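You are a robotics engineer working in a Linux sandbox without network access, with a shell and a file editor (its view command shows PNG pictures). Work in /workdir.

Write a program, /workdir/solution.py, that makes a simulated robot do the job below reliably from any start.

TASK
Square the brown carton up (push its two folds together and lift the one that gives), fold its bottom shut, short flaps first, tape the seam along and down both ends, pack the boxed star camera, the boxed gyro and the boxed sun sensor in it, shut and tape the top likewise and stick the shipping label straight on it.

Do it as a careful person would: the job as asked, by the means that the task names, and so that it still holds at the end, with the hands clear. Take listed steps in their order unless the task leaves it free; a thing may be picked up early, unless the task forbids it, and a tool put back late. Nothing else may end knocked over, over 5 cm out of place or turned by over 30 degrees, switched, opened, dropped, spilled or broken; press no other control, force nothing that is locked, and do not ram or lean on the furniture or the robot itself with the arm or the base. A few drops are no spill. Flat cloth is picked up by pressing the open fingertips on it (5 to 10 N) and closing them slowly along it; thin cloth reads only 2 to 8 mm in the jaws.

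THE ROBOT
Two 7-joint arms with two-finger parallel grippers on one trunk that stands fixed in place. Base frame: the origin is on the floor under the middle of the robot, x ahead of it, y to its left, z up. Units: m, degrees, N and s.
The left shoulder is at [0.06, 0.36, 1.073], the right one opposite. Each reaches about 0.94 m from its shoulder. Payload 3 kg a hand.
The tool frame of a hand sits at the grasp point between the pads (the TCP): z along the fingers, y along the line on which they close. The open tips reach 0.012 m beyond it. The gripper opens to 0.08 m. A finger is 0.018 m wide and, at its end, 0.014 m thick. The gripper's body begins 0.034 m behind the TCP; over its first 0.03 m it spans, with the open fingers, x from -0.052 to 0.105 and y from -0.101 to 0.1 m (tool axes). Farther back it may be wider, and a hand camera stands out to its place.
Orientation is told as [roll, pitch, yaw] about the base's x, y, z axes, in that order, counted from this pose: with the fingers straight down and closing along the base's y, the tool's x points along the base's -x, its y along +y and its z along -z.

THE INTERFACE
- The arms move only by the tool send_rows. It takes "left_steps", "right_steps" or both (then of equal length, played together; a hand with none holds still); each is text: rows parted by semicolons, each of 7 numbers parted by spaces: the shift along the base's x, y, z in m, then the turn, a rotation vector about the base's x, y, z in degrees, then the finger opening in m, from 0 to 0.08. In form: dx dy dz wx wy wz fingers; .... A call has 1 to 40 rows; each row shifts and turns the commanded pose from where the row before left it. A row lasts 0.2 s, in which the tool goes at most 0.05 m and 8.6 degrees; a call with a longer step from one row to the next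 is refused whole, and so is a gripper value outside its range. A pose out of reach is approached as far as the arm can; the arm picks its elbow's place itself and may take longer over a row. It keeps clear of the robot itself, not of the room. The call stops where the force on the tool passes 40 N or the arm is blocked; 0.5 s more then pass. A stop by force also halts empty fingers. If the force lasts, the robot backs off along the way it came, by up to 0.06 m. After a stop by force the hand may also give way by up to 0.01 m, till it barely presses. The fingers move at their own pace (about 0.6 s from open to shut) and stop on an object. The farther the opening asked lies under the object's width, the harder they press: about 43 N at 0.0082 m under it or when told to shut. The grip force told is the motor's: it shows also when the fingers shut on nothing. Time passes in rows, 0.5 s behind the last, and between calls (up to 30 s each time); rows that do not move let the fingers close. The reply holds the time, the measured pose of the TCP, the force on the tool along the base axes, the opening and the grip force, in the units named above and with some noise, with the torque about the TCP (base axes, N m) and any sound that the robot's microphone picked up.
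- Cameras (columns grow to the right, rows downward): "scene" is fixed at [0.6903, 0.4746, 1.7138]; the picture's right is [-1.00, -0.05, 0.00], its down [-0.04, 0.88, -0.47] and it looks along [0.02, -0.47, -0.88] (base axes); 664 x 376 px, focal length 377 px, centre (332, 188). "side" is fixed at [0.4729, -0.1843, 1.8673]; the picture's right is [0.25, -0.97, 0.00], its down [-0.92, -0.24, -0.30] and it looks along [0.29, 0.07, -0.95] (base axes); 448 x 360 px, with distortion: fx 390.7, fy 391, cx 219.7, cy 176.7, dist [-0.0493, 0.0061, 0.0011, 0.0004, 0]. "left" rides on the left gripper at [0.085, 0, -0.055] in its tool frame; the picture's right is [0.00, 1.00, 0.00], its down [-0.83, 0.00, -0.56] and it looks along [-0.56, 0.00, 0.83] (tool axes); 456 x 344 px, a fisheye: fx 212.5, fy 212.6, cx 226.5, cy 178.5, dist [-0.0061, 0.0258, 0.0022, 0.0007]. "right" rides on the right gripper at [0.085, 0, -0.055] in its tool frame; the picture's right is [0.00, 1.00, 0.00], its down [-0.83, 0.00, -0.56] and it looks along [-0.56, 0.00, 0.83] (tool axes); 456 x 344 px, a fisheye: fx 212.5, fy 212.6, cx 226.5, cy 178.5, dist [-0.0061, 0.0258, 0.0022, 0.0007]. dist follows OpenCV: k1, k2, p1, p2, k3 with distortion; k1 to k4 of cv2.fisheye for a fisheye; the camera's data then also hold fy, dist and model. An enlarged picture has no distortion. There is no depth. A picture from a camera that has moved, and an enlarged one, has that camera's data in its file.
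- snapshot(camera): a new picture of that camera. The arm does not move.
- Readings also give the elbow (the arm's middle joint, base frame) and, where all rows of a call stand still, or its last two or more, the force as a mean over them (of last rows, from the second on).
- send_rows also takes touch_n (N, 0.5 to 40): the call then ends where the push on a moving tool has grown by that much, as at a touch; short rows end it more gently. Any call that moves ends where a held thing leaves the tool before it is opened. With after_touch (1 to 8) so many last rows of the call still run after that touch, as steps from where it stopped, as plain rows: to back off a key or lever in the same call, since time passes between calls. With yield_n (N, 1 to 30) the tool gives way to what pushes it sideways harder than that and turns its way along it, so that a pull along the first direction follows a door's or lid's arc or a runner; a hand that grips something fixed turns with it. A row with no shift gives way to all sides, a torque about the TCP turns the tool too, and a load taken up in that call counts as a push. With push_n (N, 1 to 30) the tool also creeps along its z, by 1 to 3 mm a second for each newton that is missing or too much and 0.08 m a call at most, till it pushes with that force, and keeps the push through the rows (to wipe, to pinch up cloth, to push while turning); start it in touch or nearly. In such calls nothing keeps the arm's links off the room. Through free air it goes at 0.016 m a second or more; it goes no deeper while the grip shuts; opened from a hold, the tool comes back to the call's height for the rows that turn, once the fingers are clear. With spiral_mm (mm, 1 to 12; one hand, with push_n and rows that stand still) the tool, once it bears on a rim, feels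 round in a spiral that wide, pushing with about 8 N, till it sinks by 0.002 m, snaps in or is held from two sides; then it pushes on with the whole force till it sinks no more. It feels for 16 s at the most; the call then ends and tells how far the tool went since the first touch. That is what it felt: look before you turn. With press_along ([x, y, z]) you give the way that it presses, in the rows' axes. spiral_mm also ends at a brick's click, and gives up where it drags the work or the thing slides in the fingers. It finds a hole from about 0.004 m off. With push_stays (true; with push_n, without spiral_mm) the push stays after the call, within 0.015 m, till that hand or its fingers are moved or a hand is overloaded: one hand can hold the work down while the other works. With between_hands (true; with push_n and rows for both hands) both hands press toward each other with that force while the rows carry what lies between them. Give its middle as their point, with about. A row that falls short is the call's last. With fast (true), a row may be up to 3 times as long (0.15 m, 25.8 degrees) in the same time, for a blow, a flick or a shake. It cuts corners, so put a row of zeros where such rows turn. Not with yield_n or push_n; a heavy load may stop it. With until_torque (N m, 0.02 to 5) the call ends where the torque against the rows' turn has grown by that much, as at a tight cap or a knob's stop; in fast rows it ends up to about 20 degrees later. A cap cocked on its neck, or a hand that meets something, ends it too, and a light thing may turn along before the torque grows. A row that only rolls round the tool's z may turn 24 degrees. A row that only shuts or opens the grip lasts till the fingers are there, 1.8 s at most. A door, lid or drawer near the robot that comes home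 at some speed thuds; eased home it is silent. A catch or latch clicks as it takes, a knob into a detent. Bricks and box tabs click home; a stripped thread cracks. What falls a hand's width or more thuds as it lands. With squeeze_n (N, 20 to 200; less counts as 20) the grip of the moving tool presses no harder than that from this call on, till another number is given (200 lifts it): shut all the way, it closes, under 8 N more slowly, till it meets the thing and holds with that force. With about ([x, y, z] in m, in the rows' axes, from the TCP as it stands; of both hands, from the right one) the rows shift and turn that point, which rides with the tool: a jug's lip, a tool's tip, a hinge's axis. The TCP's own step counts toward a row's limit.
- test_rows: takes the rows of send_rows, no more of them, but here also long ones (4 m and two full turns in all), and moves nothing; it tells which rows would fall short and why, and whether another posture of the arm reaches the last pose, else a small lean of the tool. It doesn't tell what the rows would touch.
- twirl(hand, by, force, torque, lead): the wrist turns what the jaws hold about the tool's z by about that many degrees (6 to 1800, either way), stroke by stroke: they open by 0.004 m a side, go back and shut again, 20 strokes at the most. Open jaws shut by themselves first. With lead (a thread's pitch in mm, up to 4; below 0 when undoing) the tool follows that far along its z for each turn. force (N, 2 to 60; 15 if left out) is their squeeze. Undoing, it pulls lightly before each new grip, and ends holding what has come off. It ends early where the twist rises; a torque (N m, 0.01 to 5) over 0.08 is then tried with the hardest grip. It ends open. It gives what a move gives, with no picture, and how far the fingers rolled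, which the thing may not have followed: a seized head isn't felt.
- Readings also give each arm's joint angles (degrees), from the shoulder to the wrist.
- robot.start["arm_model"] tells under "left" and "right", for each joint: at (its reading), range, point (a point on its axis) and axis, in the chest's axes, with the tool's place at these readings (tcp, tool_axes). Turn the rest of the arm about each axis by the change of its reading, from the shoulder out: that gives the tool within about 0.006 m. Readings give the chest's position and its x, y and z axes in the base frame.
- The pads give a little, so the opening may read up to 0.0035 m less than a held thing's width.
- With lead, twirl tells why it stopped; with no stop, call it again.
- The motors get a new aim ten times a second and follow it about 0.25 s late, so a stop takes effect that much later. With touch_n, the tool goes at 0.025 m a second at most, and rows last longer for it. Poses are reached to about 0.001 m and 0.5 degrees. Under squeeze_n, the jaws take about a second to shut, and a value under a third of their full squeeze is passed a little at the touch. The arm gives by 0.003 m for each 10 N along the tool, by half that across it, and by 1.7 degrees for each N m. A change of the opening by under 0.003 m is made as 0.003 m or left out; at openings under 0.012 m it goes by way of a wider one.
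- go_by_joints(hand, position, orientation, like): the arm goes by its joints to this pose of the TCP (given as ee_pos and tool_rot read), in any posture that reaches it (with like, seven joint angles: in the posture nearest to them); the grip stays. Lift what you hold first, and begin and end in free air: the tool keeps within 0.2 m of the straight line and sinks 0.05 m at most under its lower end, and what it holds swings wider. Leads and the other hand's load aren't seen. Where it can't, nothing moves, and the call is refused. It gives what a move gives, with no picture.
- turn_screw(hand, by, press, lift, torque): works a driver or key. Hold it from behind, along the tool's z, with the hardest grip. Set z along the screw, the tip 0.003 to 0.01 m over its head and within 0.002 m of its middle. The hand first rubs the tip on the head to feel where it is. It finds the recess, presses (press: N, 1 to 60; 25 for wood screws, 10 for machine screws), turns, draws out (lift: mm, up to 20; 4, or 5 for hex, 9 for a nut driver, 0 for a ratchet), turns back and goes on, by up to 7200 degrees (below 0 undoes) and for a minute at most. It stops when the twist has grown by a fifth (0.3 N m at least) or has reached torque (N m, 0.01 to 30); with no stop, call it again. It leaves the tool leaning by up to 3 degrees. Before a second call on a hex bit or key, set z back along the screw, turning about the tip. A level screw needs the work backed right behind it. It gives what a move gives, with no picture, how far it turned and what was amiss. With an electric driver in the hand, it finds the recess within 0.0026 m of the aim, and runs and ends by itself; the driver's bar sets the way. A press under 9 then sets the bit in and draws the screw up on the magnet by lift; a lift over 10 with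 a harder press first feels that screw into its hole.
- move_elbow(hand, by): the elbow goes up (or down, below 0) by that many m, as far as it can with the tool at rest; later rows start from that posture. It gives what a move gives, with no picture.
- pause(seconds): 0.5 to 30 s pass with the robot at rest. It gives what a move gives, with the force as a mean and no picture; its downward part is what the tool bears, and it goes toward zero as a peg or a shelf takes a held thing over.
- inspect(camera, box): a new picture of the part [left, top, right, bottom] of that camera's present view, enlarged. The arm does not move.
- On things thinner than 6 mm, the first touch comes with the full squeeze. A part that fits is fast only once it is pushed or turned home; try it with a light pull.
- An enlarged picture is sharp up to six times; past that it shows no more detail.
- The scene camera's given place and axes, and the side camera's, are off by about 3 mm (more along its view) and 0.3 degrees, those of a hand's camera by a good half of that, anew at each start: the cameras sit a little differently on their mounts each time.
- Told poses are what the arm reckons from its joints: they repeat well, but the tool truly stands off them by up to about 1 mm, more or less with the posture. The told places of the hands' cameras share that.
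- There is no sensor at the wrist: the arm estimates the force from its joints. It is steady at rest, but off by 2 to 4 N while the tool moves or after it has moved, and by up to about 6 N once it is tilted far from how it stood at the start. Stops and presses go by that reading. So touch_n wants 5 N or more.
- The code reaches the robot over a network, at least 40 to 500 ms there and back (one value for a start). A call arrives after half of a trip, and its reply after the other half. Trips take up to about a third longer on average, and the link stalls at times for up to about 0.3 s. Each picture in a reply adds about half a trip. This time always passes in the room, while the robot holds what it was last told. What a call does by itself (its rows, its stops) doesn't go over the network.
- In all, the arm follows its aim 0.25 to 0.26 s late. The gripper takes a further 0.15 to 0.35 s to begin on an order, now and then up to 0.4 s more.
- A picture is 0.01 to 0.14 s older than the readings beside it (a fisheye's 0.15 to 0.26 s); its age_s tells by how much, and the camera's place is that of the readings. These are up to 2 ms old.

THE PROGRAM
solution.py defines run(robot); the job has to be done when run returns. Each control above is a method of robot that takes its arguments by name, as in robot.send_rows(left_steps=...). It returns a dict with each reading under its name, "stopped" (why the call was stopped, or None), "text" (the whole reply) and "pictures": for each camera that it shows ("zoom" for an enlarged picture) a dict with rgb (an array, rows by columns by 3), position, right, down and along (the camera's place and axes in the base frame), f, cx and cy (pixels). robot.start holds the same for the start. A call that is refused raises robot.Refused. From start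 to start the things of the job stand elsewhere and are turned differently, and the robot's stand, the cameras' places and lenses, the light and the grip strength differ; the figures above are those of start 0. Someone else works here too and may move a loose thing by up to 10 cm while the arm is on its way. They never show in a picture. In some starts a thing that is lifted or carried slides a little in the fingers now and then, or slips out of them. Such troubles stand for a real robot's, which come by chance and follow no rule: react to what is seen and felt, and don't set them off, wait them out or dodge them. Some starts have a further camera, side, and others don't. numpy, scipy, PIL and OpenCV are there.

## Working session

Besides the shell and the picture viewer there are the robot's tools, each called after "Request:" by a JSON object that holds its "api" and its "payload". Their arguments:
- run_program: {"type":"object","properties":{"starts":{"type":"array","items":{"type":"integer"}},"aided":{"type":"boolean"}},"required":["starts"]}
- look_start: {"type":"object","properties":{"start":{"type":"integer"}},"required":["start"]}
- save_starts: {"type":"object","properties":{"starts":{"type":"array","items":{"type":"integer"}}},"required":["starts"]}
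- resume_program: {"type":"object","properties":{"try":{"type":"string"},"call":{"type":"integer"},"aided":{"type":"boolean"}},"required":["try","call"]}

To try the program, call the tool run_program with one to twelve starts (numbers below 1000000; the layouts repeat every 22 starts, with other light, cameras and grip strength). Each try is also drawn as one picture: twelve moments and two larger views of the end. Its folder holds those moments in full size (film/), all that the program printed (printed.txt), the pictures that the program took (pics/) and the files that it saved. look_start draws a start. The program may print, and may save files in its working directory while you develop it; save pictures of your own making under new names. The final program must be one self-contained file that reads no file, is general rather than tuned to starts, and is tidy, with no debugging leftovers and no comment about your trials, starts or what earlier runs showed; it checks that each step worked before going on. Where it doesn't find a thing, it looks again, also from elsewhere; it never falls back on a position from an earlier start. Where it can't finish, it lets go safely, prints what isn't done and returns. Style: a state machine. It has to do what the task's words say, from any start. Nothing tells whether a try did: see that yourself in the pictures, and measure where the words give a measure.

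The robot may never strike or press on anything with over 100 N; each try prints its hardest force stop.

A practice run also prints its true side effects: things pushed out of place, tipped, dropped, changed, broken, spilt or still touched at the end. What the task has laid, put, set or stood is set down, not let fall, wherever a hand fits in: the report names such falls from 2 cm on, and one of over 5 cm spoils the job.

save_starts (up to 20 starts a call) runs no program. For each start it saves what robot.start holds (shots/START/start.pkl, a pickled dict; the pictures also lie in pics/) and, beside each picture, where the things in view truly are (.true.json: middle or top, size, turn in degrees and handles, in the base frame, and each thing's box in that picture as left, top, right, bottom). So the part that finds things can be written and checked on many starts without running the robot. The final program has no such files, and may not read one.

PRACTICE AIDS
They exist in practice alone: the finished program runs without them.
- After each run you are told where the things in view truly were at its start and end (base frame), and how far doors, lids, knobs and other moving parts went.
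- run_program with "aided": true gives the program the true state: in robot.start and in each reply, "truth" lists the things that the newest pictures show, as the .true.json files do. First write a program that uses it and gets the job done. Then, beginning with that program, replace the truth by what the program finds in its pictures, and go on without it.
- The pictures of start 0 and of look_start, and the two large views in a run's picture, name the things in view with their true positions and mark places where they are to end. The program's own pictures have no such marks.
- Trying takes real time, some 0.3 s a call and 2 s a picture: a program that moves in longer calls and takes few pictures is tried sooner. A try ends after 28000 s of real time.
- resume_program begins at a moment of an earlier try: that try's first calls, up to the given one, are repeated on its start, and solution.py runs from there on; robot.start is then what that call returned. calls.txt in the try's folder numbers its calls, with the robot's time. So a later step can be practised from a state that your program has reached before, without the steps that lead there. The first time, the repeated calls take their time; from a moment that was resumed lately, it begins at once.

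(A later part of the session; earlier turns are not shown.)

```bash
cd /workdir; sed -n 1,440p src/6_job.py
```

```text
# ---------------------------------------------------------------- the job

Grasp = namedtuple("Grasp", "name hand place pose")

SURVEY_PLACES = [{"left": vec(0.67, 0.27, 1.1), "right": vec(0.67, -0.22, 1.1)},
                 {"left": vec(0.62, 0.45, 1.15), "right": vec(0.62, -0.45, 1.15)},
                 {"left": vec(0.72, 0.15, 1.12), "right": vec(0.72, -0.15, 1.12)}]
WATCH_EYES = [{"left": vec(-0.12, 0.3, 0.44), "right": vec(-0.12, -0.3, 0.44)},
              {"left": vec(0.04, 0.34, 0.42), "right": vec(0.04, -0.34, 0.42)}]
CLOSE_EYES = [vec(-0.12, 0.2, 0.25), vec(-0.1, -0.06, 0.28)]
TAPE_EYES = {"left": vec(-0.25, 0.2, 0.16), "right": vec(0.16, -0.24, 0.12)}


def moved(a, b, period=360):
    return np.linalg.norm(a[:2] - b[:2]) > 0.012 or abs(wrap(a[2] - b[2], period)) > 8


def is_small(slip, shift, turn):
    return np.hypot(*slip[:2]) < shift and abs(slip[2]) < turn


def points_ahead(x):
    return abs(wrap(x[2])) < 45


class Job:
    """Each state is a method that returns the name of the next one. After a trouble, recover leads back to the work."""

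    ATTEMPTS = defaultdict(lambda: 8, tape=12, set_right=16)
    RESUMED_AT = {"square_up": "check_squared", "tip_over": "check_tipped", "lay_label": "check_laid"}

    def __init__(self, robot):
        self.body = Body(robot)
        self.state, self.interrupted, self.visits, self.tapings = "survey", None, Counter(), Counter()
        self.to_do = ["squaring", "bottom", *PACKING, "top", "label"]
        self.places, self.edges, self.fallen, self.ruled_out = {}, {}, set(), {}
        self.form, self.carton = "flat", None
        self.work_y = self.tape_y = self.upend_y = self.gun_home = self.gun_rest = self.grasp = self.handle = None

    def run(self):
        while self.state != "done":
            self.step()

    def step(self):
        stage = self.state, self.form, len(self.to_do)
        self.visits[stage] += 1
        state = self.state if self.visits[stage] <= self.ATTEMPTS[self.state] else "finish"
        try:
            self.state = getattr(self, state)()
        except (Trouble, self.body.robot.Refused) as trouble:
            print(f"{state}: {trouble}")
            self.visits[stage] += 2 * isinstance(trouble, Knock)
            if state not in ("recover", "set_right"):
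                self.interrupted = self.RESUMED_AT.get(state, state)
            self.state = "recover"

    # ------------------------------------------------------------ looking

    def blocks(self, *names):
        return [b for name in names if name in self.places for b in MODELS[name].blocks(self.places[name])]

    def carton_blocks(self):
        return [] if self.carton is None else MODELS[self.form].blocks(self.carton)

    def obstacles(self, *but):
        return self.blocks(*(name for name in self.places if name not in but)) + self.carton_blocks()

    def travel(self, goals, like=None):
        self.body.travel(goals, self.obstacles(), like)

    def look_from(self, goals, carton=None):
        obstacles = self.blocks(*self.places) + (carton or self.carton_blocks())
        self.body.travel({hand: self.body.arms[hand].drawn_in(goal) for hand, goal in goals.items()}, obstacles)
        for hand in goals:
            self.body.keep_posture(hand)
        return self.body.look(*goals)

    def in_front(self, name):
        """What may hide a thing. The flat carton is too low to hide a loose one."""
        others = ("tape gun", "label feeder") if name in LOOSE_THINGS else LOOSE_THINGS
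        hiding = self.blocks(*(other for other in others if other != name))
        return hiding + (self.carton_blocks() if self.form != "flat" or name == "leaflet" else [])

    def decoys(self, name):
        """What may be taken for a loose thing by its colour."""
        return self.blocks("label feeder") if name in BOXES else []

    def locate(self, name, pictures, near=None):
        """Find a thing anywhere on the table; a fallen box in any stance that the fingers have not ruled out."""
        hidden, decoys = self.in_front(name), self.decoys(name)
        if name not in self.fallen:
            return find(name, pictures, hidden, decoys)
        if name == "tape gun":
            return find_fallen_gun(pictures, hidden, self.blocks("leaflet") + self.carton_blocks(), near)
        stances = [stance for stance in (FLAT, ON_SIDE, ON_END) if stance != self.ruled_out.get(name)]
        return find_fallen_box(name, pictures, hidden, decoys, self.obstacles(name), stances, near)

    def search(self, *names):
        """Look over the whole table for these things, from further places while one is missing."""
        missing = list(names)
        for places in SURVEY_PLACES:
            pictures = self.look_from({hand: Pose(place, FINGERS_DOWN, OPEN) for hand, place in places.items()})
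            for name in list(missing):
                x = self.locate(name, pictures)
                if x is not None and name == "flat":
                    self.carton = x
                elif x is not None:
                    self.places[name] = x
                if x is not None:
                    missing.remove(name)
            if set(missing) <= {"leaflet"}:
                return pictures
        self.fallen.update(set(missing) & {"tape gun", *BOXES})
        raise Trouble("cannot find the " + " and the ".join(missing).replace("flat", "carton"))

    def still_there(self, name, pictures):
        """Fit a loose thing anew in close pictures; tell whether it was where it had been."""
        before = self.places[name]
        x = find(name, pictures, self.in_front(name), self.decoys(name), [before])
        if x is None:
            self.search(name)
            return False
        if name in BOXES and x[3] == ON_END:  # Its nearly square top tells the turn badly.
            x[2] = before[2]
        self.places[name] = x
        return not moved(before, x, 180 if name in BOXES else 360)

    def fit_carton(self, pictures, form, x, wide=False):
        guesses = [x] + ([np.r_[x[:4], 20, 20, x[6:]], np.r_[x[:6], 10, 10]] if form in RIM else [])
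        if wide:
            changes = [(*shift, 0) for shift in itertools.product((-0.06, 0, 0.06), repeat=2)]
            changes += [(0, 0, turn) for turn in (-60, -30, 30, 60)]
            guesses = [np.r_[x[:3] + change, x[3:]] for change in changes]
        return find(form, pictures, self.blocks("tape gun", "label feeder"), self.blocks("leaflet"), guesses)

    def see_carton(self, *options):
        """Look at the carton and note how it stands: as it was last seen, or as one of these (form, parameters)."""
        options = [(form, np.array(x, float)) for form, x in options] or [(self.form, self.carton)]
        foot = placed(options[0][1])[0]
        for eyes in WATCH_EYES:
            goals = {hand: looking(foot + eye, foot + UP * 0.1) for hand, eye in eyes.items()}
            pictures = self.look_from(goals, MODELS[options[0][0]].blocks(options[0][1]))
            for wide, (form, x) in itertools.product((False, True), options):
                found = self.fit_carton(pictures, form, x, wide)
                if found is not None:
                    self.form, self.carton = form, found
                    return pictures
        raise Trouble("the carton does not stand as it should")

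    def rim(self, above=0.0):
        return placed(self.carton, RIM[self.form] + above)

    # ------------------------------------------------------------ picking up and setting down

    def take(self, name, hand, way, pose, width):
        """Come down on a thing by this way and grip it. It is then held as if gripped at the pose."""
        body = self.body
        body.move(solo(hand, way[0]))
        if body.move(solo(hand, *way[1:]), speed=0.06, spin=20, touch=10):
            raise Trouble(f"the fingers have met something on their way to the {name}")
        body.set_grip(hand, 0.0)
        picture, = body.look(hand)
        felt = body.pose(hand).grip
        if abs(felt - width) > 0.005 and name in BOXES and np.abs(BOXES[name].size[1:] - felt).min() < 0.003:
            self.fallen.add(name)
            self.ruled_out[name] = self.places[name][3]
            raise Trouble(f"the {name} lies on another face")
        if abs(felt - width) > 0.005 or not lies_at(name, self.places[name], picture):
            raise Trouble(f"the fingers missed the {name}")
        self.ruled_out.pop(name, None)
        blocks = self.blocks(name)
        body.load[hand] = (skin(blocks, 0.03) - pose.p) @ pose.R
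        self.grasp = Grasp(name, hand, self.places.pop(name), pose)
        return picture

    def lift(self):
        hand = self.grasp.hand
        self.body.move(solo(hand, shifted(self.body.aim[hand], UP * 0.025)), speed=0.08)

    def set_down(self, pose, opening, above=0.03):
        """Lower the thing in the hand until it stands, which should be at this pose of the hand, and let go."""
        body, hand = self.body, self.grasp.hand
        body.move(solo(hand, shifted(pose, UP * above)), speed=0.1)
        body.move(solo(hand, shifted(pose, UP * -0.008)), touch=6)
        if body.pose(hand).p[2] > pose.p[2] + above - 0.005:
            raise Trouble(f"the {self.grasp.name} has met something")
        body.let_go(hand, opening)
        self.grasp = None

    def put_on_table(self, x, pose):
        name, hand = self.grasp[:2]
        self.travel({hand: shifted(pose, UP * 0.045)})
        slip = self.gun_slip() if name == "tape gun" else None
        self.set_down(pose if slip is None else making_up_for(pose, slip), pose.grip, 0.04)
        self.places[name] = x
        self.body.move(solo(hand, shifted(self.body.aim[hand], UP * 0.09)), speed=0.15)

    def reach_for_gun(self):
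        for _ in range(3):
            above = shifted(gun_grip(self.places["tape gun"], 0.05), vec(0.02, 0, 0.16))
            self.travel({"right": self.body.arms["right"].drawn_in(above, 0.006)})
            if self.still_there("tape gun", self.body.look("right")):
                return
        raise Trouble("the tape gun keeps moving")

    def take_gun(self):
        if not self.still_there("tape gun", self.body.look("right")):
            raise Trouble("the tape gun has been moved")
        x = self.places["tape gun"]
        pose = gun_grip(x, 0.05)
        self.gun_home = self.gun_places()[0]
        picture = self.take("tape gun", "right", [shifted(pose, UP * 0.045), pose], pose, 0.022)
        self.handle = Outline(picture, pose, "red", gun_blocks(x)[0])

    def move_gun(self, spot):
        if not self.grasp:
            self.reach_for_gun()
            self.take_gun()
            self.lift()
        self.put_on_table(spot, gun_grip(spot, 0.05))

    def gun_slip(self):
        """How the gun has sunk and turned between the pads; None if far. A short slide along it does not show."""
        slip = self.handle.slip(*self.body.look("right"))
        if slip is None or abs(slip[0]) > 0.015:
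            return None
        slip[0] = 0
        return np.zeros(3) if is_small(slip, 0.004, 2.5) else slip

    def way_cost(self, hand, way, obstacles):
        """How tight and how far away these poses are; infinite where the hand has no room or reach."""
        overreach = max(map(self.body.arms[hand].overreach, way))
        if overreach > 0.006:
            return np.inf
        points = hand_points(way)
        room = min(clearance(points, obstacles), points[:, 2].min() - TABLE + 0.004)
        return 400 * max(0, 0.015 - room) + 80 * max(0, overreach + 0.02) if room > 0.005 else np.inf

    def way_strain(self, hand, way, obstacles):
        """How awkward the arm's posture is in the last of these poses; infinite where it has none, or no room."""
        arm = self.body.arms[hand]
        q = arm.posture(way[-1])
        if q is None or arm.follow(q, [shifted(way[-1], UP * 0.09)]) is None:
            return np.inf
        ends = q, arm.follow(q, way[::-1])
        if any(end is None or arm.link_clearance(end, obstacles) < 0 for end in ends):
            return np.inf
        return arm.strain(q)

    def best_way(self, options, obstacles):
        """Of these (choice, hand, poses, unease), the choice with the most room and the easiest posture, if any."""
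        costs = [unease + self.way_cost(hand, way, obstacles) for _, hand, way, unease in options]
        best, least = None, np.inf
        for i in np.argsort(costs)[:30]:
            choice, hand, way, _ = options[i]
            if costs[i] < least and (cost := costs[i] + self.way_strain(hand, way, obstacles)) < least:
                best, least = choice, cost
        return best

    def best_grip(self, name, grips, obstacles):
        x = self.places[name]
        return self.best_way([(grip, grip.hand, grip.way(name, x), grip.unease(name, x)) for grip in grips], obstacles)

    def take_box(self, name, grips):
        """Pick a box up by the best of these grips, and return that grip; None if none will do."""
        for _ in range(3):
            grip = self.best_grip(name, grips, self.obstacles(name))
            if grip is None:
                return None
            self.travel({OTHER[grip.hand]: self.parked(OTHER[grip.hand])})
            self.travel({grip.hand: shifted(grip.way(name, self.places[name])[-1], UP * 0.09)})
            if self.still_there(name, self.body.look(grip.hand)):
                x = self.places[name]
                self.take(name, grip.hand, grip.way(name, x), grip.pose(name, x), grip.width(name, x))
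                self.lift()
                return grip
        raise Trouble(f"the {name} keeps moving")

    def parked(self, hand):
        """The hand's present pose if that is high up on its own side, else one that is."""
        aim = self.body.aim[hand]
        if aim.p[2] > 1.04 and SIDE[hand] * aim.p[1] > 0.36:
            return aim
        return Pose(vec(0.55, SIDE[hand] * 0.42, 1.1), FINGERS_DOWN, OPEN)

    def move_box_aside(self, name, needed):
        """Set a box down clear of the needed room and easy to pick up; draw it nearer if it cannot be gripped."""
        grip = self.take_box(name, moving_grips(name, self.places[name]))
        if grip is None:
            return self.draw_box(name)
        self.put_box_down(grip, self.grasp.place[3], needed)

    def put_box_down(self, grip, stance, needed):
        name, here = self.grasp.name, self.body.aim[grip.hand].p
        obstacles, options, outermost = self.obstacles(), [], min(self.edges[grip.hand] - 0.045, 0.59)
        for x, y in itertools.product(np.arange(0.58, 0.79, 0.04), np.arange(outermost, 0.2, -0.035)):
            spot = box_place(x, y * SIDE[grip.hand], 0, stance)
            footprint = turning_room(spot)[:2 * len(CIRCLE)]
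            room = min(clearance(footprint, obstacles) - 0.02,
                       np.linalg.norm(needed - placed(spot)[0] - UP * 0.02, axis=1).min() - 0.07)
            options.append((min(room, 0.02) - 0.03 * np.linalg.norm(spot[:2] - here[:2]), spot))
        now = heading(self.body.aim[grip.hand].R[:, 0]) - grip.turn

        def easy(hold):
            way = hold.hand, hold.way(name, spot), obstacles
            return self.way_cost(*way) < leeway and self.way_strain(*way) < 3 + leeway

        for leeway, (_, spot) in itertools.product((1, 5), sorted(options, key=lambda option: -option[0])[:20]):
            for turn in sorted(range(0, 360, 45), key=lambda turn: abs(wrap(turn - now))):
                spot[2] = turn
                if easy(grip) and any(map(easy, packing_grips(name) if stance == FLAT else tumbling_grips(name, spot))):
                    return self.put_on_table(spot, grip.pose(name, spot))
        raise Trouble(f"there is no room for the {name}")

    # ------------------------------------------------------------ states: getting ready

    def survey(self):
        pictures = self.search(*LOOSE_THINGS, "flat", "leaflet")
        self.edges = {hand: table_reach(p, SIDE[hand], self.obstacles()) for hand, p in zip(HANDS, pictures)}
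        return "make_room"

    def choose_spots(self):
        """Where to work on the carton and where to tape it, clear of the feeder and of the gun's own place."""
        feeder = self.blocks("label feeder")
        self.work_y, self.upend_y = (
            max(np.arange(-0.06, 0.021, 0.01), key=lambda y: min(clearance(room + LEFT * y, feeder), 0.02) + 0.05 * y)
            for room in (squaring_room(0), upending_room(0)))
        home = self.gun_places()[0]
        gun = np.vstack([hand_points([gun_grip(home, 0.05)]), skin(gun_blocks(home), 0.03)])

        def room_at(y):
            x = vec(TAPE_X, y, TAPE_TURN, 0, 90, 90, 90, 90)
            carton = standing_blocks("top", x)
            far_hand = hand_points([taping_pose(*placed(x, RIM["top"]), -0.14, -0.05, 12)])
            return min(clearance(gun, carton), clearance(skin(feeder), carton) - 0.08,
                       clearance(far_hand, self.blocks("leaflet")), 0.03) - 0.05 * abs(y + 0.03)

        self.tape_y = max(np.arange(-0.05, 0.031, 0.01), key=room_at)

    def work_room(self):
        room = [upending_room(self.upend_y), turning_room((TAPE_X, self.tape_y, 0)), turning_room(PACKING_PLACE)]
        if self.form == "flat":
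            room += [squaring_room(self.work_y), sliding_room(self.carton, self.work_y)]
        return np.vstack(room)

    def needed_room(self):
        return np.vstack([self.work_room()] + [self.gun_room(x) for x in self.gun_places()])

    def gun_places(self):
        """Where the gun belongs and where it lies."""
        return [x for x in (self.gun_home, self.places["tape gun"]) if x is not None]

    @staticmethod
    def gun_room(x):
        return np.vstack([skin(gun_blocks(x), 0.03), low_points(solo("right", gun_grip(x, 0.05)))])

    def gun_spot(self):
        """The nearest place for the gun that is out of the work's way, if possible without moving a box."""
        gun, arm = self.places["tape gun"], self.body.arms["right"]
        room = self.work_room()
        room = room[room[:, 1] < self.work_y - 0.1]
        if clearance(room, gun_blocks(gun)) > 0.008 and points_ahead(gun):
            return gun

        def cost(x):
            points = self.gun_room(x)
            boxes_there = sum(clearance(points, self.blocks(name)) < 0.012 for name in BOXES)
            return np.linalg.norm(x[:2] - gun[:2]) + 0.15 * boxes_there

        spots = [vec(x, y, turn, FLAT) for x in np.arange(0.68, 0.81, 0.03)
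                 for y in np.arange(0.075 - self.edges["right"], -0.2, 0.02) for turn in {0, gun[2]}]
        for x in sorted(filter(points_ahead, spots), key=cost):
            if clearance(room, gun_blocks(x)) > 0.02 and arm.posture(shifted(gun_grip(x, 0.05), UP * 0.16)) is not None:
                return x
        raise Trouble("there is no room to work")

    def better_moved_now(self, name):
        """Whether a box can be gripped now, but not for packing once the carton stands open."""
        open_carton = standing_blocks("top", vec(*PACKING_PLACE, 0, 0, 0, -35, -35))
        later = self.blocks(*self.places.keys() - {name}) + open_carton
        return (self.best_grip(name, packing_grips(name), later) is None
                and self.best_grip(name, moving_grips(name, self.places[name]), self.obstacles(name)) is not None)

    def make_room(self):
        """Move one thing that is in the work's way: first the boxes, then the gun."""
        self.choose_spots()
        gun_spot = self.gun_rest = self.gun_spot()
        needed = np.vstack([self.needed_room(), self.gun_room(gun_spot)])
        work = np.vstack([self.work_room(), self.gun_room(gun_spot)])
        for name in BOXES:
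            if clearance(work, self.blocks(name)) < 0.008 or self.better_moved_now(name):
                self.move_box_aside(name, needed)
                return "make_room"
        if gun_spot is self.places["tape gun"]:
            return "square_up"
        self.move_gun(gun_spot)
        return "make_room"

    # ------------------------------------------------------------ states: the carton

    def square_up(self):
        body, before = self.body, self.carton

        def from_now(stages):
            return [stage._replace(opening=max(stage.opening, before[3])) for stage in stages]

        sliding, opening = from_now(SLIDING), from_now(OPENING)
        self.travel(both_shifted(squaring_step(before, self.work_y, sliding[0]), up=0.14))
        x = self.fit_carton(body.look(*HANDS), self.form, before)
        if x is None or moved(before, x):
            return "survey" if self.form == "flat" else "check_squared"
        x = self.carton = (before + x) / 2
        steps = [squaring_step(x, self.work_y, stage) for stage in sliding]
        body.move([both_shifted(steps[0], up=0.012)], speed=0.15)
        body.move(steps[:2], speed=0.025)
        body.move(squaring_steps(x, self.work_y, sliding[1:5]), speed=0.1)
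        body.move(steps[5:], speed=0.02, dwell=1)
        if self.form == "flat" and body.force("left")[1] - body.force("right")[1] < 12:
            raise Trouble("the hands do not feel the carton's folds")
        body.persist(squaring_steps(x, self.work_y, opening), speed=0.06, dwell=5)
        body.persist(squaring_steps(x, self.work_y, EASING), speed=0.08)
        body.move([both_shifted(body.aim, up=0.04, outward=0.025)])
        return "check_squared"

    def check_squared(self):
        self.see_carton(("lying", (WORK_X, self.work_y, 0, 78)), ("lying", (WORK_X, self.work_y, 0, 25)),
                        ("lying", self.carton))
        if self.carton[3] < 8:
            self.form, self.carton[3] = "flat", 2
            return "survey"
        if self.carton[3] < 60:
            return "square_up"
        self.tick_off("squaring")
        return "tip_over"

    def tip_over(self):
        body, tip = self.body, tipping(self.form, self.carton, self.work_y if self.form == "lying" else self.upend_y)
        beside = tipping_step(tip, 0, 0.018)
```

```bash
cd /workdir; sed -n 720,1019p src/6_job.py
```

```text
        self.travel({"right": self.parked("right")})
        if not self.still_there("label feeder", self.look_from({"left": looking(label + vec(-0.14, 0, 0.2), label)})):
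            return "take_label"
        at = partial(peeling, self.places["label feeder"])
        self.travel({"left": at(0.075, 0.03, 0.03)}, PINCH_POSTURE)
        body.move(solo("left", at(0.06, 0.003, 0.03)), speed=0.1)
        body.move(solo("left", at(0.018, 0.003, 0.03), at(0.0195, 0.016, 0.03)), speed=0.04)
        body.set_grip("left", 0.0)
        body.load["left"] = (label_corners(*placed(feeder, FEEDER_TOP)) - body.aim["left"].p) @ body.aim["left"].R
        body.move(solo("left", at(0.06, 0.02, 0.0), at(0.12, 0.075, 0.0, 38)), speed=0.05)
        return "lay_label"

    def label_slip(self):
        """How the label, whose far end lies on the carton, has slid in the fingers; None if it is not in them."""
        shape = partial(held_label_shape, self.body.pose("left"))
        guesses = [(0, 0, turn, 20, 48) for turn in (0, -15, 15)]
        seen = fit(self.body.look(*HANDS), shape, guesses, (0.004, 0.004, 4, 4, 4))
        return seen.x[:3] if seen.match > 0.6 and is_small(seen.x, 0.03, 45) else None

    def lay_label(self):
        """Lay the label's far end on the carton, set it straight, and hold it down while the fingers let go."""
        body, x, slip = self.body, label_on(np.r_[self.carton, LABEL_PLACE]), np.zeros(3)

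        def at(*stage, **how):
            return making_up_for(laying(x, *stage, **how), slip)

        arm = body.arms["right"]
        swing = next((s for s in (0, -10, -20) if arm.overreach(pressing(x, 0.036, 0.03, -35, s)) < -0.005), -30)
        holding_down = partial(pressing, x, lean=-35, swing=swing)
        self.travel({"right": arm.drawn_in(shifted(holding_down(0.07, 0.07), LEFT * -0.05))})
        body.move(solo("left", raised(body.aim["left"], at(48, 38, 0.04).p[2]), at(48, 38, 0.04)), speed=0.15)
        for tries_left in (2, 1, 0):
            body.move(solo("left", at(48, 38, 0.005), at(30, 43), at(14, 48)), speed=0.03, spin=15)
            seen = self.label_slip()
            if seen is None or is_small(seen - slip, 0.012, 4) or not tries_left:
                break
            body.move(solo("left", at(30, 43), at(48, 38, 0.03)), speed=0.05, spin=20)
            slip = seen
            body.move(solo("left", at(48, 38, 0.03)), speed=0.05, spin=20)
        body.move(solo("right", holding_down(0.036, 0.03)), speed=0.1)
        body.move(solo("right", holding_down(0.036, -0.006)), speed=0.03, dwell=3)
        body.let_go("left", 0.014)
        body.move(solo("left", at(14, 48, grip=0.02, back=0.03)), speed=0.02)
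        body.move(solo("left", at(14, 48, grip=0.02, back=0.08)), speed=0.08)
        body.move(solo("right", holding_down(0.036, 0.06)), speed=0.1)
        return "check_laid"

    def check_laid(self):
        if self.body.holds("left"):
            self.see_carton()
            return "lay_label"
        self.see_carton(("top", self.carton[:8]), ("labelled", np.r_[self.carton[:8], LABEL_PLACE]))
        return "press_label" if self.form == "labelled" else "take_label"

    def press_label(self):
        body, x = self.body, label_on(self.carton)
        self.travel({"left": self.parked("left")})
        self.travel({"right": pressing(x, 0.036, 0.04)})
        for along in (0.036, 0, -0.038):
            body.move(solo("right", pressing(x, along, 0.024)), speed=0.1)
            body.move(solo("right", pressing(x, along, -0.006)), speed=0.03, dwell=5)
            body.move(solo("right", pressing(x, along, 0.024)), speed=0.06)
        return "check_label"

    def check_label(self):
        self.see_carton()
        leeway = HALF_WIDTH - LABEL_HALF_WIDTH + 0.005, HALF_LENGTH - 1.5 * LABEL_THIRD, 8
        if np.all(np.abs(self.carton[8:]) < leeway):
            self.tick_off("label")
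        else:
            print("The label sticks askew or over an edge.")
        return "finish"

    # ------------------------------------------------------------ states: after a trouble, and at the end

    def tick_off(self, step):
        self.to_do = [other for other in self.to_do if other != step]

    def free_hands(self):
        """Draw the hands back, and set a box or the gun down where it was taken from, unless it is lost."""
        body, grasp = self.body, self.grasp
        body.wait(1)
        if grasp and body.pose(grasp.hand).grip < 0.012:
            body.let_go(grasp.hand, 0.0)
            self.fallen.add(grasp.name)
            self.grasp = None
        body.back_off()
        if self.grasp:
            self.travel({OTHER[grasp.hand]: self.parked(OTHER[grasp.hand])})
            self.put_on_table(grasp.place, grasp.pose)

    def see_carton_again(self):
        """Look at the carton, unless the interrupted work begins with that."""
        if self.form != "flat" and not self.interrupted.startswith("check"):
            self.see_carton()

    def recover(self):
        """Free the hands and see where things are now."""
        self.free_hands()
        if self.form == "flat" and self.interrupted != "check_squared":
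            self.interrupted = "survey"
        self.see_carton_again()
        name = self.to_do[0]
        if self.interrupted == "pack" and name in BOXES and name not in self.places and self.is_in_carton(name):
            self.fallen.discard(name)
            self.interrupted = self.after_packing(name)
        if "top" in self.to_do:
            self.search("tape gun", *(name for name in BOXES if name in self.to_do))
            if self.edges and not self.gun_is_handy(self.places["tape gun"]):
                self.fallen.add("tape gun")
        return "set_right"

    def set_right(self):
        """Take one step toward having a fallen thing lie flat and within reach; with none left, go on with the work."""
        if not self.fallen:
            return self.interrupted
        name = min(self.fallen)
        x = self.examine(name)
        if name in BOXES and is_propped(x):
            self.move_box_aside(name, self.needed_room())
        elif x[3] == FLAT and (name in BOXES or self.gun_is_handy(x)):
            self.fallen.remove(name)
            self.see_carton_again()
        elif name in BOXES:
            self.tumble(name)
        elif x[3] == UPSIDE_DOWN and (plan := self.flip_plan(x)):
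            self.flip_gun(*plan)
        elif x[3] >= ON_ROLL and (plan := self.topple_plan(x)):
            self.topple_gun(x, *plan)
        else:
            self.draw_gun(x)
        return "set_right"

    def examine(self, name):
        """Look at a fallen thing from two sides, to tell how it lies."""
        at = placed(self.places[name], TABLE + 0.03)[0]
        hand = "left" if at[1] > 0.05 else "right"
        self.travel({OTHER[hand]: self.parked(OTHER[hand])})
        pictures = [self.look_from({hand: looking(at + eye * (1, SIDE[hand], 1), at)})[0] for eye in CLOSE_EYES]
        x = self.locate(name, pictures, self.places[name])
        if x is None:
            raise Trouble(f"cannot tell how the {name} lies")
        self.places[name] = x
        return x

    def tumble(self, name):
        """Tip a box on by a quarter turn, or else bring it where there is room for that."""
        grips, needed = tumbling_grips(name, self.places[name]), self.needed_room()
        grip = self.take_box(name, grips)
        if grip is None:
            return self.move_box_aside(name, needed)
        if self.grasp.place[3] == ON_SIDE:
            return self.put_box_down(grips[grip], ON_END, needed)
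        self.put_box_down(grips[grip], FLAT, needed)

    def gun_is_handy(self, x):
        way = "right", [shifted(gun_grip(x, 0.05), UP * 0.005)], self.obstacles("tape gun")
        return self.way_cost(*way) < np.inf and self.way_strain(*way) < 10

    def gun_fits(self, x, room):
        """Whether the gun would lie safely on the table at x, this far from other things."""
        points = skin(gun_blocks(x), 0.04)
        return (gun_top(x)[0] > 0.61 and x[0] > 0.6 and points[:, 1].min() > -0.03 - self.edges["right"]
                and x[1] > 0.08 - self.edges["right"] and clearance(points, self.obstacles("tape gun")) > room)

    def way_to_touch(self, name, x, ways, berth=0.0):
        """The best of these (hand, first pose, last pose) to touch a thing that lies at x; None if none will do."""
        blade = [] if name in BOXES else gun_blade(x)
        others = [other._replace(half=other.half + berth) for other in self.obstacles(name)]
        return self.best_way([((hand, *way), hand, densely(way, 0.05), 1 + way[0].R[2, 2]) for hand, *way in ways
                              if clearance(hand_points(way[:1]), blade) > 0.005], others)

    def approach(self, hand, pose):
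        self.travel({OTHER[hand]: self.parked(OTHER[hand])})
        self.travel({hand: self.body.arms[hand].lifted(pose, pose.p[2] + 0.06)})

    def draw(self, name, hands, tops, is_good):
        """Press the fingertips on a thing at one of these points, and draw it to the nearest place that is good."""
        body, x, others = self.body, self.places[name], self.obstacles(name)
        points = skin(self.blocks(name), 0.04)
        room = min(clearance(points, others), 0.015) - 0.005
        presses = [touching(top, UP, leaning(rot_z(turn)[:, 0], lean), 0.015)
                   for top in tops for turn in range(-75, 76, 15) for lean in range(0, 61, 15)]
        presses = [(hand, press) for hand in hands for press in presses
                   if self.way_cost(hand, [press], others) < np.inf]
        if not presses:
            raise Trouble(f"the {name} is out of reach")
        grid = np.arange(-0.36, 0.37, 0.03)
        shifts = sorted((vec(a, b, 0) for a in grid for b in grid), key=np.linalg.norm)[5:]
        for (margin, berth), shift in itertools.product(((0.03, 0.012), (0.012, 0.0)), shifts):
            there = np.r_[x[:3] + shift, x[3:]]
            is_free = all(clearance(points + shift * share, others) > room for share in np.linspace(1, 0.1, 10))
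            ways = ((hand, press, shifted(press, shift)) for hand, press in presses)
            if is_free and is_good(there, margin) and (way := self.way_to_touch(name, x, ways, berth)):
                break
        else:
            raise Trouble(f"there is no room to draw the {name} nearer")
        hand, press, _ = way
        self.approach(hand, press)
        body.move(solo(hand, shifted(press, UP * 0.025)), speed=0.1)
        if body.move(solo(hand, shifted(press, UP * -0.015)), touch=8):
            pressed = shifted(body.aim[hand], UP * -0.002)
            body.move(solo(hand, pressed, shifted(pressed, shift)), speed=0.06)
        body.move(solo(hand, shifted(body.aim[hand], UP * 0.07)), speed=0.12)
        self.places[name] = there

    def draw_box(self, name):
        x, others = self.examine(name), self.obstacles(name)
        grips = [grip for grip in moving_grips(name, x) if grip.unease(name, x) < 1.1]

        def is_good(there, margin):
            return (there[0] > 0.58 and 0.05 - self.edges["right"] < there[1] < self.edges["left"] - 0.05
                    and any(self.way_cost(grip.hand, grip.way(name, there), others) < 0.03 / margin for grip in grips))

        middle, M, half = box_blocks(name, x)[0]
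        tops = [middle + M @ ((half - (0.011, 0.011, 0)) * (i, j, 1)) for i in (-1, 0, 1) for j in (-1, 0, 1)]
        self.draw(name, HANDS, tops, is_good)

    def draw_gun(self, x):
        def is_good(there, margin):
            lying = toppled(there) if x[3] >= ON_ROLL else there
            hold = handle_end(lying, 1, 0) if x[3] == UPSIDE_DOWN else gun_grip(lying, 0.05)
            return (self.body.arms["right"].overreach(hold) < 0.015 - margin
                    and self.gun_fits(there, margin) and self.gun_fits(lying, margin)
                    and clearance(hand_points([hold]), self.obstacles("tape gun")) > 0.7 * margin
                    and (self.gun_is_handy, self.flip_plan, self.topple_plan, self.topple_plan)[int(x[3])](there))

        tops = [gun_top(x), *(gun_top(x) + CIRCLE[::3] * 0.035 if x[3] < ON_ROLL else ())]
        self.draw("tape gun", ["right"], tops, is_good)

    def topple_plan(self, x):
        """The hand's way to ease a gun that stands on edge over on its side plate; None if there is no room."""
        push = -gun_frame(x)[1][:, 2]
        starts = [Pose(gun_top(x) - push * 0.06 - UP * 0.008, leaning(np.cross(push, UP) * side, lean), 0.0)
                  for side in (-1, 1) for lean in range(-30, 31, 10)]
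        ways = [("right", start, shifted(start, push * 0.1)) for start in starts]
        return self.way_to_touch("tape gun", x, ways) if self.gun_fits(toppled(x), 0.01) else None

    def topple_gun(self, x, hand, start, end):
        self.approach(hand, start)
        self.body.move(solo(hand, start), speed=0.08)
        self.body.move(solo(hand, end, shifted(end, UP * 0.05)), speed=0.03)
        self.places["tape gun"] = toppled(x)

    def flip_plan(self, x):
        """A grip on the end of an upturned gun's handle, a place to lay it the other way, and the poses to there."""
        arm, others = self.body.arms["right"], self.obstacles("tape gun")
        spots = [vec(a, b, turn, FLAT) for a in np.arange(0.62, 0.81, 0.04) for b in np.arange(-0.6, -0.15, 0.04)
                 for turn in range(-180, 180, 30) if abs(wrap(turn - x[2] - 180)) < 100]
        spots.sort(key=lambda spot: np.linalg.norm(spot[:2] - self.gun_rest[:2]) + abs(spot[2]) / 500)
        for side in sorted((-1, 1), key=lambda side: side * cos(x[2])):
            grips = {lean: handle_end(x, side, lean) for lean in range(-30, 31, 10)}
            grip = self.best_way([(grip, "right", [grip], abs(lean) / 20) for lean, grip in grips.items()],
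                                 others + gun_blocks(x)[1:])
            if grip is None:
                continue
            posture, hanging = arm.posture(grip), arm.drawn_in(Pose(grip.p + UP * 0.33, grips[0].R, 0.0), -0.01)
            for spot in spots:
                way = [hanging, *laying_down(spot, -side)]
                column = np.vstack([np.linspace(way[0].p, way[1].p, 8) - UP * below for below in (0.1, 0.15, 0.2)])
                if (max(map(arm.overreach, way)) < 0.005 and clearance(column, others) > 0.06
                        and self.gun_fits(spot, 0.03) and self.gun_is_handy(spot)
                        and arm.follow(posture, way) is not None):
                    return grip, spot, way
        return None

    def flip_gun(self, grip, spot, way):
        """Let the gun swing down from a light grip on its handle's end, then hold it fast and lay it down."""
        body = self.body
        self.approach("right", grip)
        body.move(solo("right", shifted(grip, UP * 0.04)), speed=0.1)
        body.move(solo("right", grip), touch=10)
        body.move(solo("right", gripping(body.aim["right"], 0.0)), dwell=6, squeeze=20)
        if abs(body.pose("right").grip - 0.023) > 0.005:
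            raise Trouble("the fingers missed the tape gun")
        body.move(solo("right", way[0]), speed=0.1, dwell=3, squeeze=20)
        body.move(solo("right", way[0]), dwell=2)
        body.move(solo("right", *way[1:]), speed=0.1, spin=30)
        body.set_grip("right", 0.05)
        body.move(solo("right", shifted(body.aim["right"], UP * 0.08)), speed=0.12)
        self.places["tape gun"] = spot

    def finish(self):
        for _ in range(3):
            try:
                self.free_hands()
                if self.body.holds("left"):
                    self.travel({"left": laying(label_on(np.r_[self.carton, LABEL_PLACE]), 48, 38, 0.01)})
                    self.body.let_go("left", 0.03)
                self.travel({hand: self.parked(hand) for hand in HANDS})
                break
            except (Trouble, self.body.robot.Refused) as trouble:
                print(f"finish: {trouble}")
        if self.to_do:
            print("Not done:", ", ".join(self.to_do))
        return "done"


def run(robot):
    Job(robot).run()
```

```bash
cd /workdir; cat src/3_things.py
```

```text
# ---------------------------------------------------------------- the things on the table

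Box = namedtuple("Box", "colour size")
BOXES = {"gyro": Box("blue", vec(0.075, 0.052, 0.04)), "sun sensor": Box("yellow", vec(0.07, 0.045, 0.032)),
         "star camera": Box("green", vec(0.095, 0.052, 0.042))}
HALF_LENGTH, HALF_WIDTH, CARD, FLAP = 0.11, 0.075, 0.0035, 0.075
HALF_TUBE = 0.1265
RIM = {"bottom": TABLE + 0.1735, "top": TABLE + 0.0995}
FEEDER_TOP, LABEL_HEIGHT = TABLE + 0.075, RIM["top"] + 0.006
LABEL_THIRD, LABEL_HALF_WIDTH = 0.038, 0.038
GUN_HUB = vec(0.036, 0.0085, 0)
FLAT, ON_SIDE, ON_END = range(3)
UPSIDE_DOWN, ON_ROLL = 1, 2
GUN_STANCES = [(np.eye(3), 0.028), (rot_x(180), 0.028),
               (rot_x(-90) @ rot_z(-20.9), 0.049), (rot_x(90) @ rot_z(6.4), 0.045)]
LOOSE_THINGS = ("tape gun", "label feeder", *BOXES)
CIRCLE = np.array([vec(cos(a), sin(a), 0) for a in range(0, 360, 15)])


def placed(x, height=TABLE):
    """Origin and axes of a thing whose parameters begin with x, y and turn."""
    return vec(x[0], x[1], height), rot_z(x[2])


def box_place(x, y, turn, stance=FLAT, height=TABLE):
    """Parameters of a box that stands level at this height. The last two are its pitch and roll."""
    return vec(x, y, turn, stance, height, 0, 0)


def is_propped(x):
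    return np.any(x[4:] != (TABLE, 0, 0))


def box_size(name, x):
    """Length, width and height of the box as it lies."""
    return BOXES[name].size[[[0, 1, 2], [0, 2, 1], [1, 2, 0]][int(x[3])]]


def box_blocks(name, x):
    half = box_size(name, x) / 2
    middle, M = placed(x, x[4] + half[2])
    return [Block(middle, M @ rot_y(x[5]) @ rot_x(x[6]), half)]


def box_shape(name, x):
    return [(BOXES[name].colour, corners(box_blocks(name, x)[0]))]


def gun_frame(x):
    """Origin and axes of the gun, which has its nose toward x and its side plate at z = 0. x: middle, turn, stance."""
    stance, height = GUN_STANCES[int(x[3])]
    middle, M = placed(x, TABLE + height)
    return middle - M @ stance @ UP * 0.028, M @ stance


def gun_blocks(x):
    return [block(*gun_frame(x), *span) for span in (
        ((-0.153, -0.028, 0.013), (-0.026, -0.006, 0.045)), ((-0.002, -0.046, 0), (0.074, 0.063, 0.056)),
        ((-0.018, -0.03, 0), (0.09, 0.047, 0.056)), ((-0.04, -0.063, 0), (0.154, -0.005, 0.056)))]


def gun_blade(x):
    return [block(*gun_frame(x), (0.11, -0.063, 0), (0.154, -0.025, 0.056))]


def prism(frame, outline, *heights):
    return frame[0] + np.vstack([outline + UP * z for z in heights]) @ frame[1].T


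def gun_shape(x):
    frame = gun_frame(x)
    return [("red", corners(gun_blocks(x)[0])), (None, prism(frame, GUN_HUB + CIRCLE * 0.054, 0.005, 0.053)),
            ("red", prism(frame, GUN_HUB + CIRCLE * 0.037, 0.056))]


def fallen_gun_shape(x):
    frame, (handle, (_, roll), hub) = gun_frame(x), gun_shape(x)
    plate = np.array([(-0.038, 0.026, 0), (0.065, 0.024, 0), (0.148, -0.048, 0), (0.14, -0.054, 0),
                      (-0.038, -0.028, 0)])
    tape = np.array([(0.083, 0.035, 0), (0.131, -0.055, 0)])
    return Solid([handle, hub, ("card", roll), ("red", prism(frame, GUN_HUB + CIRCLE * 0.037, 0.004)),
                  (None, prism(frame, plate, -0.002)), ("card", prism(frame, tape, 0.005, 0.053)),
                  ("card", prism(frame, vec(0.141, -0.049, 0) + CIRCLE[::3] * 0.012, 0.005, 0.053))])


def label_corners(origin, M):
    """The flat label, with its barcode end toward -x of these axes."""
    half = vec(1.5 * LABEL_THIRD, LABEL_HALF_WIDTH, 0)
    return corners(block(origin, M, -half, half))


def feeder_blocks(x):
    return [block(*placed(x), (-0.03, -0.06, 0), (0.085, 0.06, 0.074)),
            block(*placed(x), (-0.057, -0.038, 0.07), (0, 0.038, 0.075))]


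def feeder_shape(x):
    label = placed(x, FEEDER_TOP)
    return [("dark", corners(feeder_blocks(x)[0])), (None, label_corners(*label)),
            ("red", corners(block(*label, (-0.0115, -0.0335, 0), (0.0045, 0.0335, 0))))]


def leaflet_plane(x):
    origin, M = placed(x, TABLE + 0.133)
    return origin, M @ rot_y(36)


def leaflet_blocks(x):
    return [block(*leaflet_plane(x), (-0.005, -0.21, -0.165), (0.01, 0.21, 0.165))]


def leaflet_shape(x):
    return [("card", corners(block(*leaflet_plane(x), (0, low, -0.148), (0, high, -0.078))))
            for low, high in ((0.06, 0.145), (-0.153, -0.052))]


def tube_ring(x):
    """The four folds of the carton lying on a long wall (middle x[:2]), opened from flat by the angle x[3]."""
    origin, M = placed(x)
    half = M[:, 1] * (HALF_LENGTH + CARD * sin(x[3]))
    rise = 2 * HALF_WIDTH * (UP * sin(x[3]) - M[:, 1] * cos(x[3])) + UP * 2 * CARD
    return np.array([origin - half, origin + half, origin + half + rise, origin - half + rise])


def tube_shape(x):
    ring, along = tube_ring(x), rot_z(x[2])[:, 0] * HALF_TUBE
    return [("card", np.vstack([ring[[i - 1, i]] + along, ring[[i - 1, i]] - along])) for i in range(4)]


def tube_blocks(x):
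    origin, M = placed(x)
    ring = (tube_ring(x) - origin) @ M
    return [block(origin, M, ring.min(0) - (HALF_TUBE, 0, 0), ring.max(0) + (HALF_TUBE, 0, 0))]


def on_end_blocks(x):
    """The carton standing on a short wall (walls' middle x[:2]), its open end toward -x of its axes."""
    side = HALF_WIDTH + CARD
    return [block(*placed(x), (-HALF_TUBE, -side, 0), (0.058, side, 2 * (HALF_LENGTH + CARD)))]


def on_end_shape(x):
    return [("card", corners(on_end_blocks(x)[0]))]


def standing_shape(end, x):
    """The carton with this end up. x: middle, turn, shear, and how far the short and the long flaps lean in.

    The seam runs along y of its axes; of each pair of flaps, the one on the positive side comes first.
    """
    rim, M = placed(x, RIM[end])
    seam, across = M[:, 1], rot_z(x[2] + x[3])[:, 0]
    ring = np.array([i * (HALF_LENGTH + CARD) * seam + j * (HALF_WIDTH + CARD) * across
                     for i in (-1, 1) for j in (-1, 1)])
    parts = [np.vstack([ring + rim + UP * CARD, ring + placed(x)[0]])]
    for lean, side in zip(x[4:6], (1, -1)):
        edge = rim + side * (HALF_LENGTH + CARD / 2) * seam + np.outer((-1, 1), across * HALF_WIDTH)
        parts.append(np.vstack([edge, edge + FLAP * (UP * cos(lean) - side * seam * sin(lean))]))
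    for lean, side in zip(x[6:8], (1, -1)):
        edge = rim + UP * CARD + side * (HALF_WIDTH + CARD / 2) * across + np.outer((-1, 1), seam * HALF_LENGTH)
        parts.append(np.vstack([edge, edge + FLAP * (UP * cos(lean) - side * M[:, 0] * sin(lean))]))
    return [("card", points) for points in parts]


def standing_blocks(end, x):
    origin, M = placed(x)
    parts = [(points - origin) @ M for _, points in standing_shape(end, x)]
    return [block(origin, M, points.min(0), points.max(0)) for points in parts]


def label_on(x):
    """Where the label lies on the shut carton. Its place and turn on the top follow the carton's own parameters."""
    middle, M = placed(x)
    return vec(*(middle + M[:, :2] @ x[8:10])[:2], x[2] - 90 + x[10])


def labelled_shape(x):
    return standing_shape("top", x) + [("paper", label_corners(*placed(label_on(x), LABEL_HEIGHT)))]


Model = namedtuple("Model", "shape blocks steps stiffness", defaults=[1])
MODELS = {"tape gun": Model(gun_shape, gun_blocks, (0.01, 0.01, 6, 0)),
          "label feeder": Model(feeder_shape, feeder_blocks, (0.008, 0.008, 8)),
          "leaflet": Model(leaflet_shape, leaflet_blocks, (0.01, 0.02, 5)),
          **{name: Model(partial(box_shape, name), partial(box_blocks, name), (0.01, 0.01, 15, 0, 0, 0, 0))
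             for name in BOXES},
          "flat": Model(tube_shape, tube_blocks, (0.015, 0.015, 6, 0)),
          "lying": Model(tube_shape, tube_blocks, (0.01, 0.01, 4, 8)),
          "on end": Model(on_end_shape, on_end_blocks, (0.01, 0.01, 4)),
          **{end: Model(partial(standing_shape, end), partial(standing_blocks, end),
                        (0.008, 0.008, 4, 2, 12, 12, 12, 12), vec(1, 1, 1, 1, 35, 35, 35, 35)) for end in RIM},
          "labelled": Model(labelled_shape, partial(standing_blocks, "top"),
                            (0.008, 0.008, 4, 2, 0, 0, 0, 0, 0.01, 0.01, 6))}


def spots_in(pictures, hidden, colour, height, *areas):
    return distinct([spot for p in pictures for spot in p.spots(colour, height, *areas, hidden=hidden)[:3]])


def first_guesses(name, pictures, hidden):
    """For each place where the thing's colour shows, some parameters to start a fit from."""
    spots = partial(spots_in, pictures, hidden)
    if name in BOXES:
        colour, size = BOXES[name]
        return [[box_place(*spot, turn) for turn in (0, 45, 90, 135)] for spot in spots(colour, size[2] * 0.8, 6e-4)]
    if name == "tape gun":
        return [[(*(spot - rot_z(turn)[:2] @ GUN_HUB), turn, FLAT) for turn in range(-180, 180, 30)]
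                for spot in spots("red", 0.05, 2.5e-3)]
    if name == "label feeder":
        return [[(*spot, turn) for turn in range(-180, 180, 45)]
                for spot in spots("red", FEEDER_TOP - TABLE, 3e-4, 2e-3)]
    if name == "leaflet":
        return [[(*(spot + (0.067, side)), 0)] for spot in spots("card", 0.04, 2e-3, 0.012) for side in (0.1, -0.1)]
    return [[(*(spot + 0.075 * rot_z(turn)[:2, 1]), turn, 2) for turn in (0, -30, 30)]
            for spot in spots("card", 0.01, 0.03)]


def find(name, pictures, hidden=(), decoys=(), near=None):
    """Parameters of the thing, or of the carton in this form, from a fit near a place or anywhere; None if unseen."""
    groups = first_guesses(name, pictures, hidden) if near is None else [near]
    shape, _, steps, stiffness = MODELS[name]
    fits = [fit(pictures, shape, guesses, steps, hidden, decoys, stiffness) for guesses in groups]
    if name == "leaflet":
        return best_fit([f for f in fits if f.x[0] > 0.9 and abs(f.x[2]) < 40], 0.5, 0.2)
    if name == "flat" and near is not None:
        return best_fit(fits, 0.9, 0.3)
    return best_fit(fits, 0.7 if name in LOOSE_THINGS else 0.85 if name == "labelled" else 0.9)


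def is_near(x, near):
    return near is None or np.linalg.norm(x[:2] - near[:2]) < 0.15


def find_fallen_box(name, pictures, hidden, decoys, others, stances, near):
    """Parameters of a box in any of these stances, on the table or propped on one of the others; None if unseen."""
    def fitted(guesses, steps):
        found = fit(pictures, MODELS[name].shape, guesses, steps, hidden, decoys)
        # On its side a box has nearly its flat outline, and it comes to lie so far less often.
        return found._replace(seen=found.seen * 0.88) if found.x[3] == ON_SIDE else found

    def can_rest(x):
        points = skin(box_blocks(name, x), 0.008)
        return clearance(points, others) < 0.01 and points[:, 2].min() > TABLE - 0.008 and np.abs(x[5:]).max() < 50

    props = [vec(0, 0, 0, 0, 0.045, 0, 0)] + [vec(0, 0, 0, 0, 0.02, *tilt) for tilt in 25 * CIRCLE[::6, :2]]
    level = [fitted([box_place(*guess[:3], stance) for guess in group], MODELS[name].steps)
             for group in first_guesses(name, pictures, decoys) if is_near(group[0], near) for stance in stances]
    propped = [fitted(f.x + props, (0.01, 0.01, 15, 0, 0.01, 12, 12))
               for f in level if clearance(skin(box_blocks(name, f.x)), others) < 0.05]
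    propped = [f for f in propped if can_rest(f.x) and f.match > max(other.match for other in level) + 0.08]
    return best_fit(propped or level, 0.55, 0.3)


def find_fallen_gun(pictures, hidden, decoys, near):
    """Parameters of the gun in whatever stance it lies; None if unseen."""
    rolls = spots_in(pictures, [*hidden, *decoys], "card", 0.05, 1e-3, 0.03)
    reds = spots_in(pictures, hidden, "red", 0.03, 3e-4)
    turns = [(roll, heading(roll - red)) for roll in rolls for red in reds if 0.05 < np.linalg.norm(roll - red) < 0.25]
    starts = [vec(*(roll - rot_z(turn)[:2, 0] * 0.05), turn, stance)
              for roll, turn in turns[:6] for stance in range(len(GUN_STANCES))]
    return best_fit([fit(pictures, fallen_gun_shape, x + np.outer((-25, 0, 25), (0, 0, 1, 0)), MODELS["tape gun"].steps,
                         hidden, decoys) for x in starts if is_near(x, near)], 0.55, 0.3)


def lies_at(name, x, picture):
    """Whether the picture from the hand that grips a thing shows it in this place."""
    if name in BOXES:
        seen = fit([picture], MODELS[name].shape, [x], MODELS[name].steps)
        return seen.match > 0.7 and np.linalg.norm(seen.x[:2] - x[:2]) < 0.012
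    origin, M = placed(x)
    handle, beyond_it = picture.sample(picture.maps["red"], origin + np.array(
        [[M @ (along, across, 0.045) for across in np.linspace(-0.022, -0.012, 9)] for along in (-0.085, 0)])).mean(1)
    return handle > 0.5 > beyond_it


def distinct(spots, apart=0.04):
    kept = []
    for spot in spots:
        if all(np.linalg.norm(spot - other) > apart for other in kept):
            kept.append(spot)
    return kept


def best_fit(fits, match, seen=0.4):
    """Parameters of the best of the fits that lie on the table and explain the pictures well enough, or None."""
    good = [f for f in fits if f.x[0] > TABLE_FRONT and f.match > match and f.seen > seen]
    return max(good, key=lambda f: f.match * f.seen).x if good else None


def table_reach(picture, side, hidden):
    """How far the table reaches to this side: up to the first long, straight step into the dark."""
    grid = table_grid(0.54, 0.86, 0.36, 0.84, 0.004) * (1, side, 1)
    shade = np.log(picture.sample(picture.rgb, grid).sum(2) + 10)
    shade = np.ma.masked_where(hits(picture.eye, grid, picture.hidden + hidden), shade)
    steps = shade[4:] - shade[:-4]
    edge = (np.ma.median(steps, axis=1).filled(0) < -0.18) & (steps.count(axis=1) > 12)
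    return abs(grid[2 + np.argmax(edge), 0, 1])


def taped_shares(pictures, top, M):
    """How much of the far end, the seam and the near end looks taped: warmer than card, or redder where it shines."""
    across, seam = M[:, 0], M[:, 1]
    strips = np.r_[-0.056:-0.04:0.003, 0.041:0.057:0.003], np.r_[-0.012:0:0.002], np.r_[0.002:0.014:0.002]
    ends = [(top + seam * side * (HALF_LENGTH + CARD) - np.outer(np.linspace(0.01, 0.04, 12), UP), seam * side)
            for side in (-1, 1)]
    shares = []
    for line, normal in (ends[0], (top + np.outer(np.linspace(-0.1, 0.1, 40), seam), UP), ends[1]):
        taped = np.zeros(len(line), bool)
        facing = [unit(p.eye - line[0]) @ normal for p in pictures]
        for p, how_much in zip(pictures, facing):
            if how_much > 0.7 * max(facing):
                beside, one_half, other_half = (
                    p.sample(p.maps["tapelike"], line + across * strip[:, None, None]).mean(0) for strip in strips)
                taped |= np.any(np.minimum(one_half, other_half) > beside + 1, axis=1)
        shares.append(taped.mean())
    return shares
```

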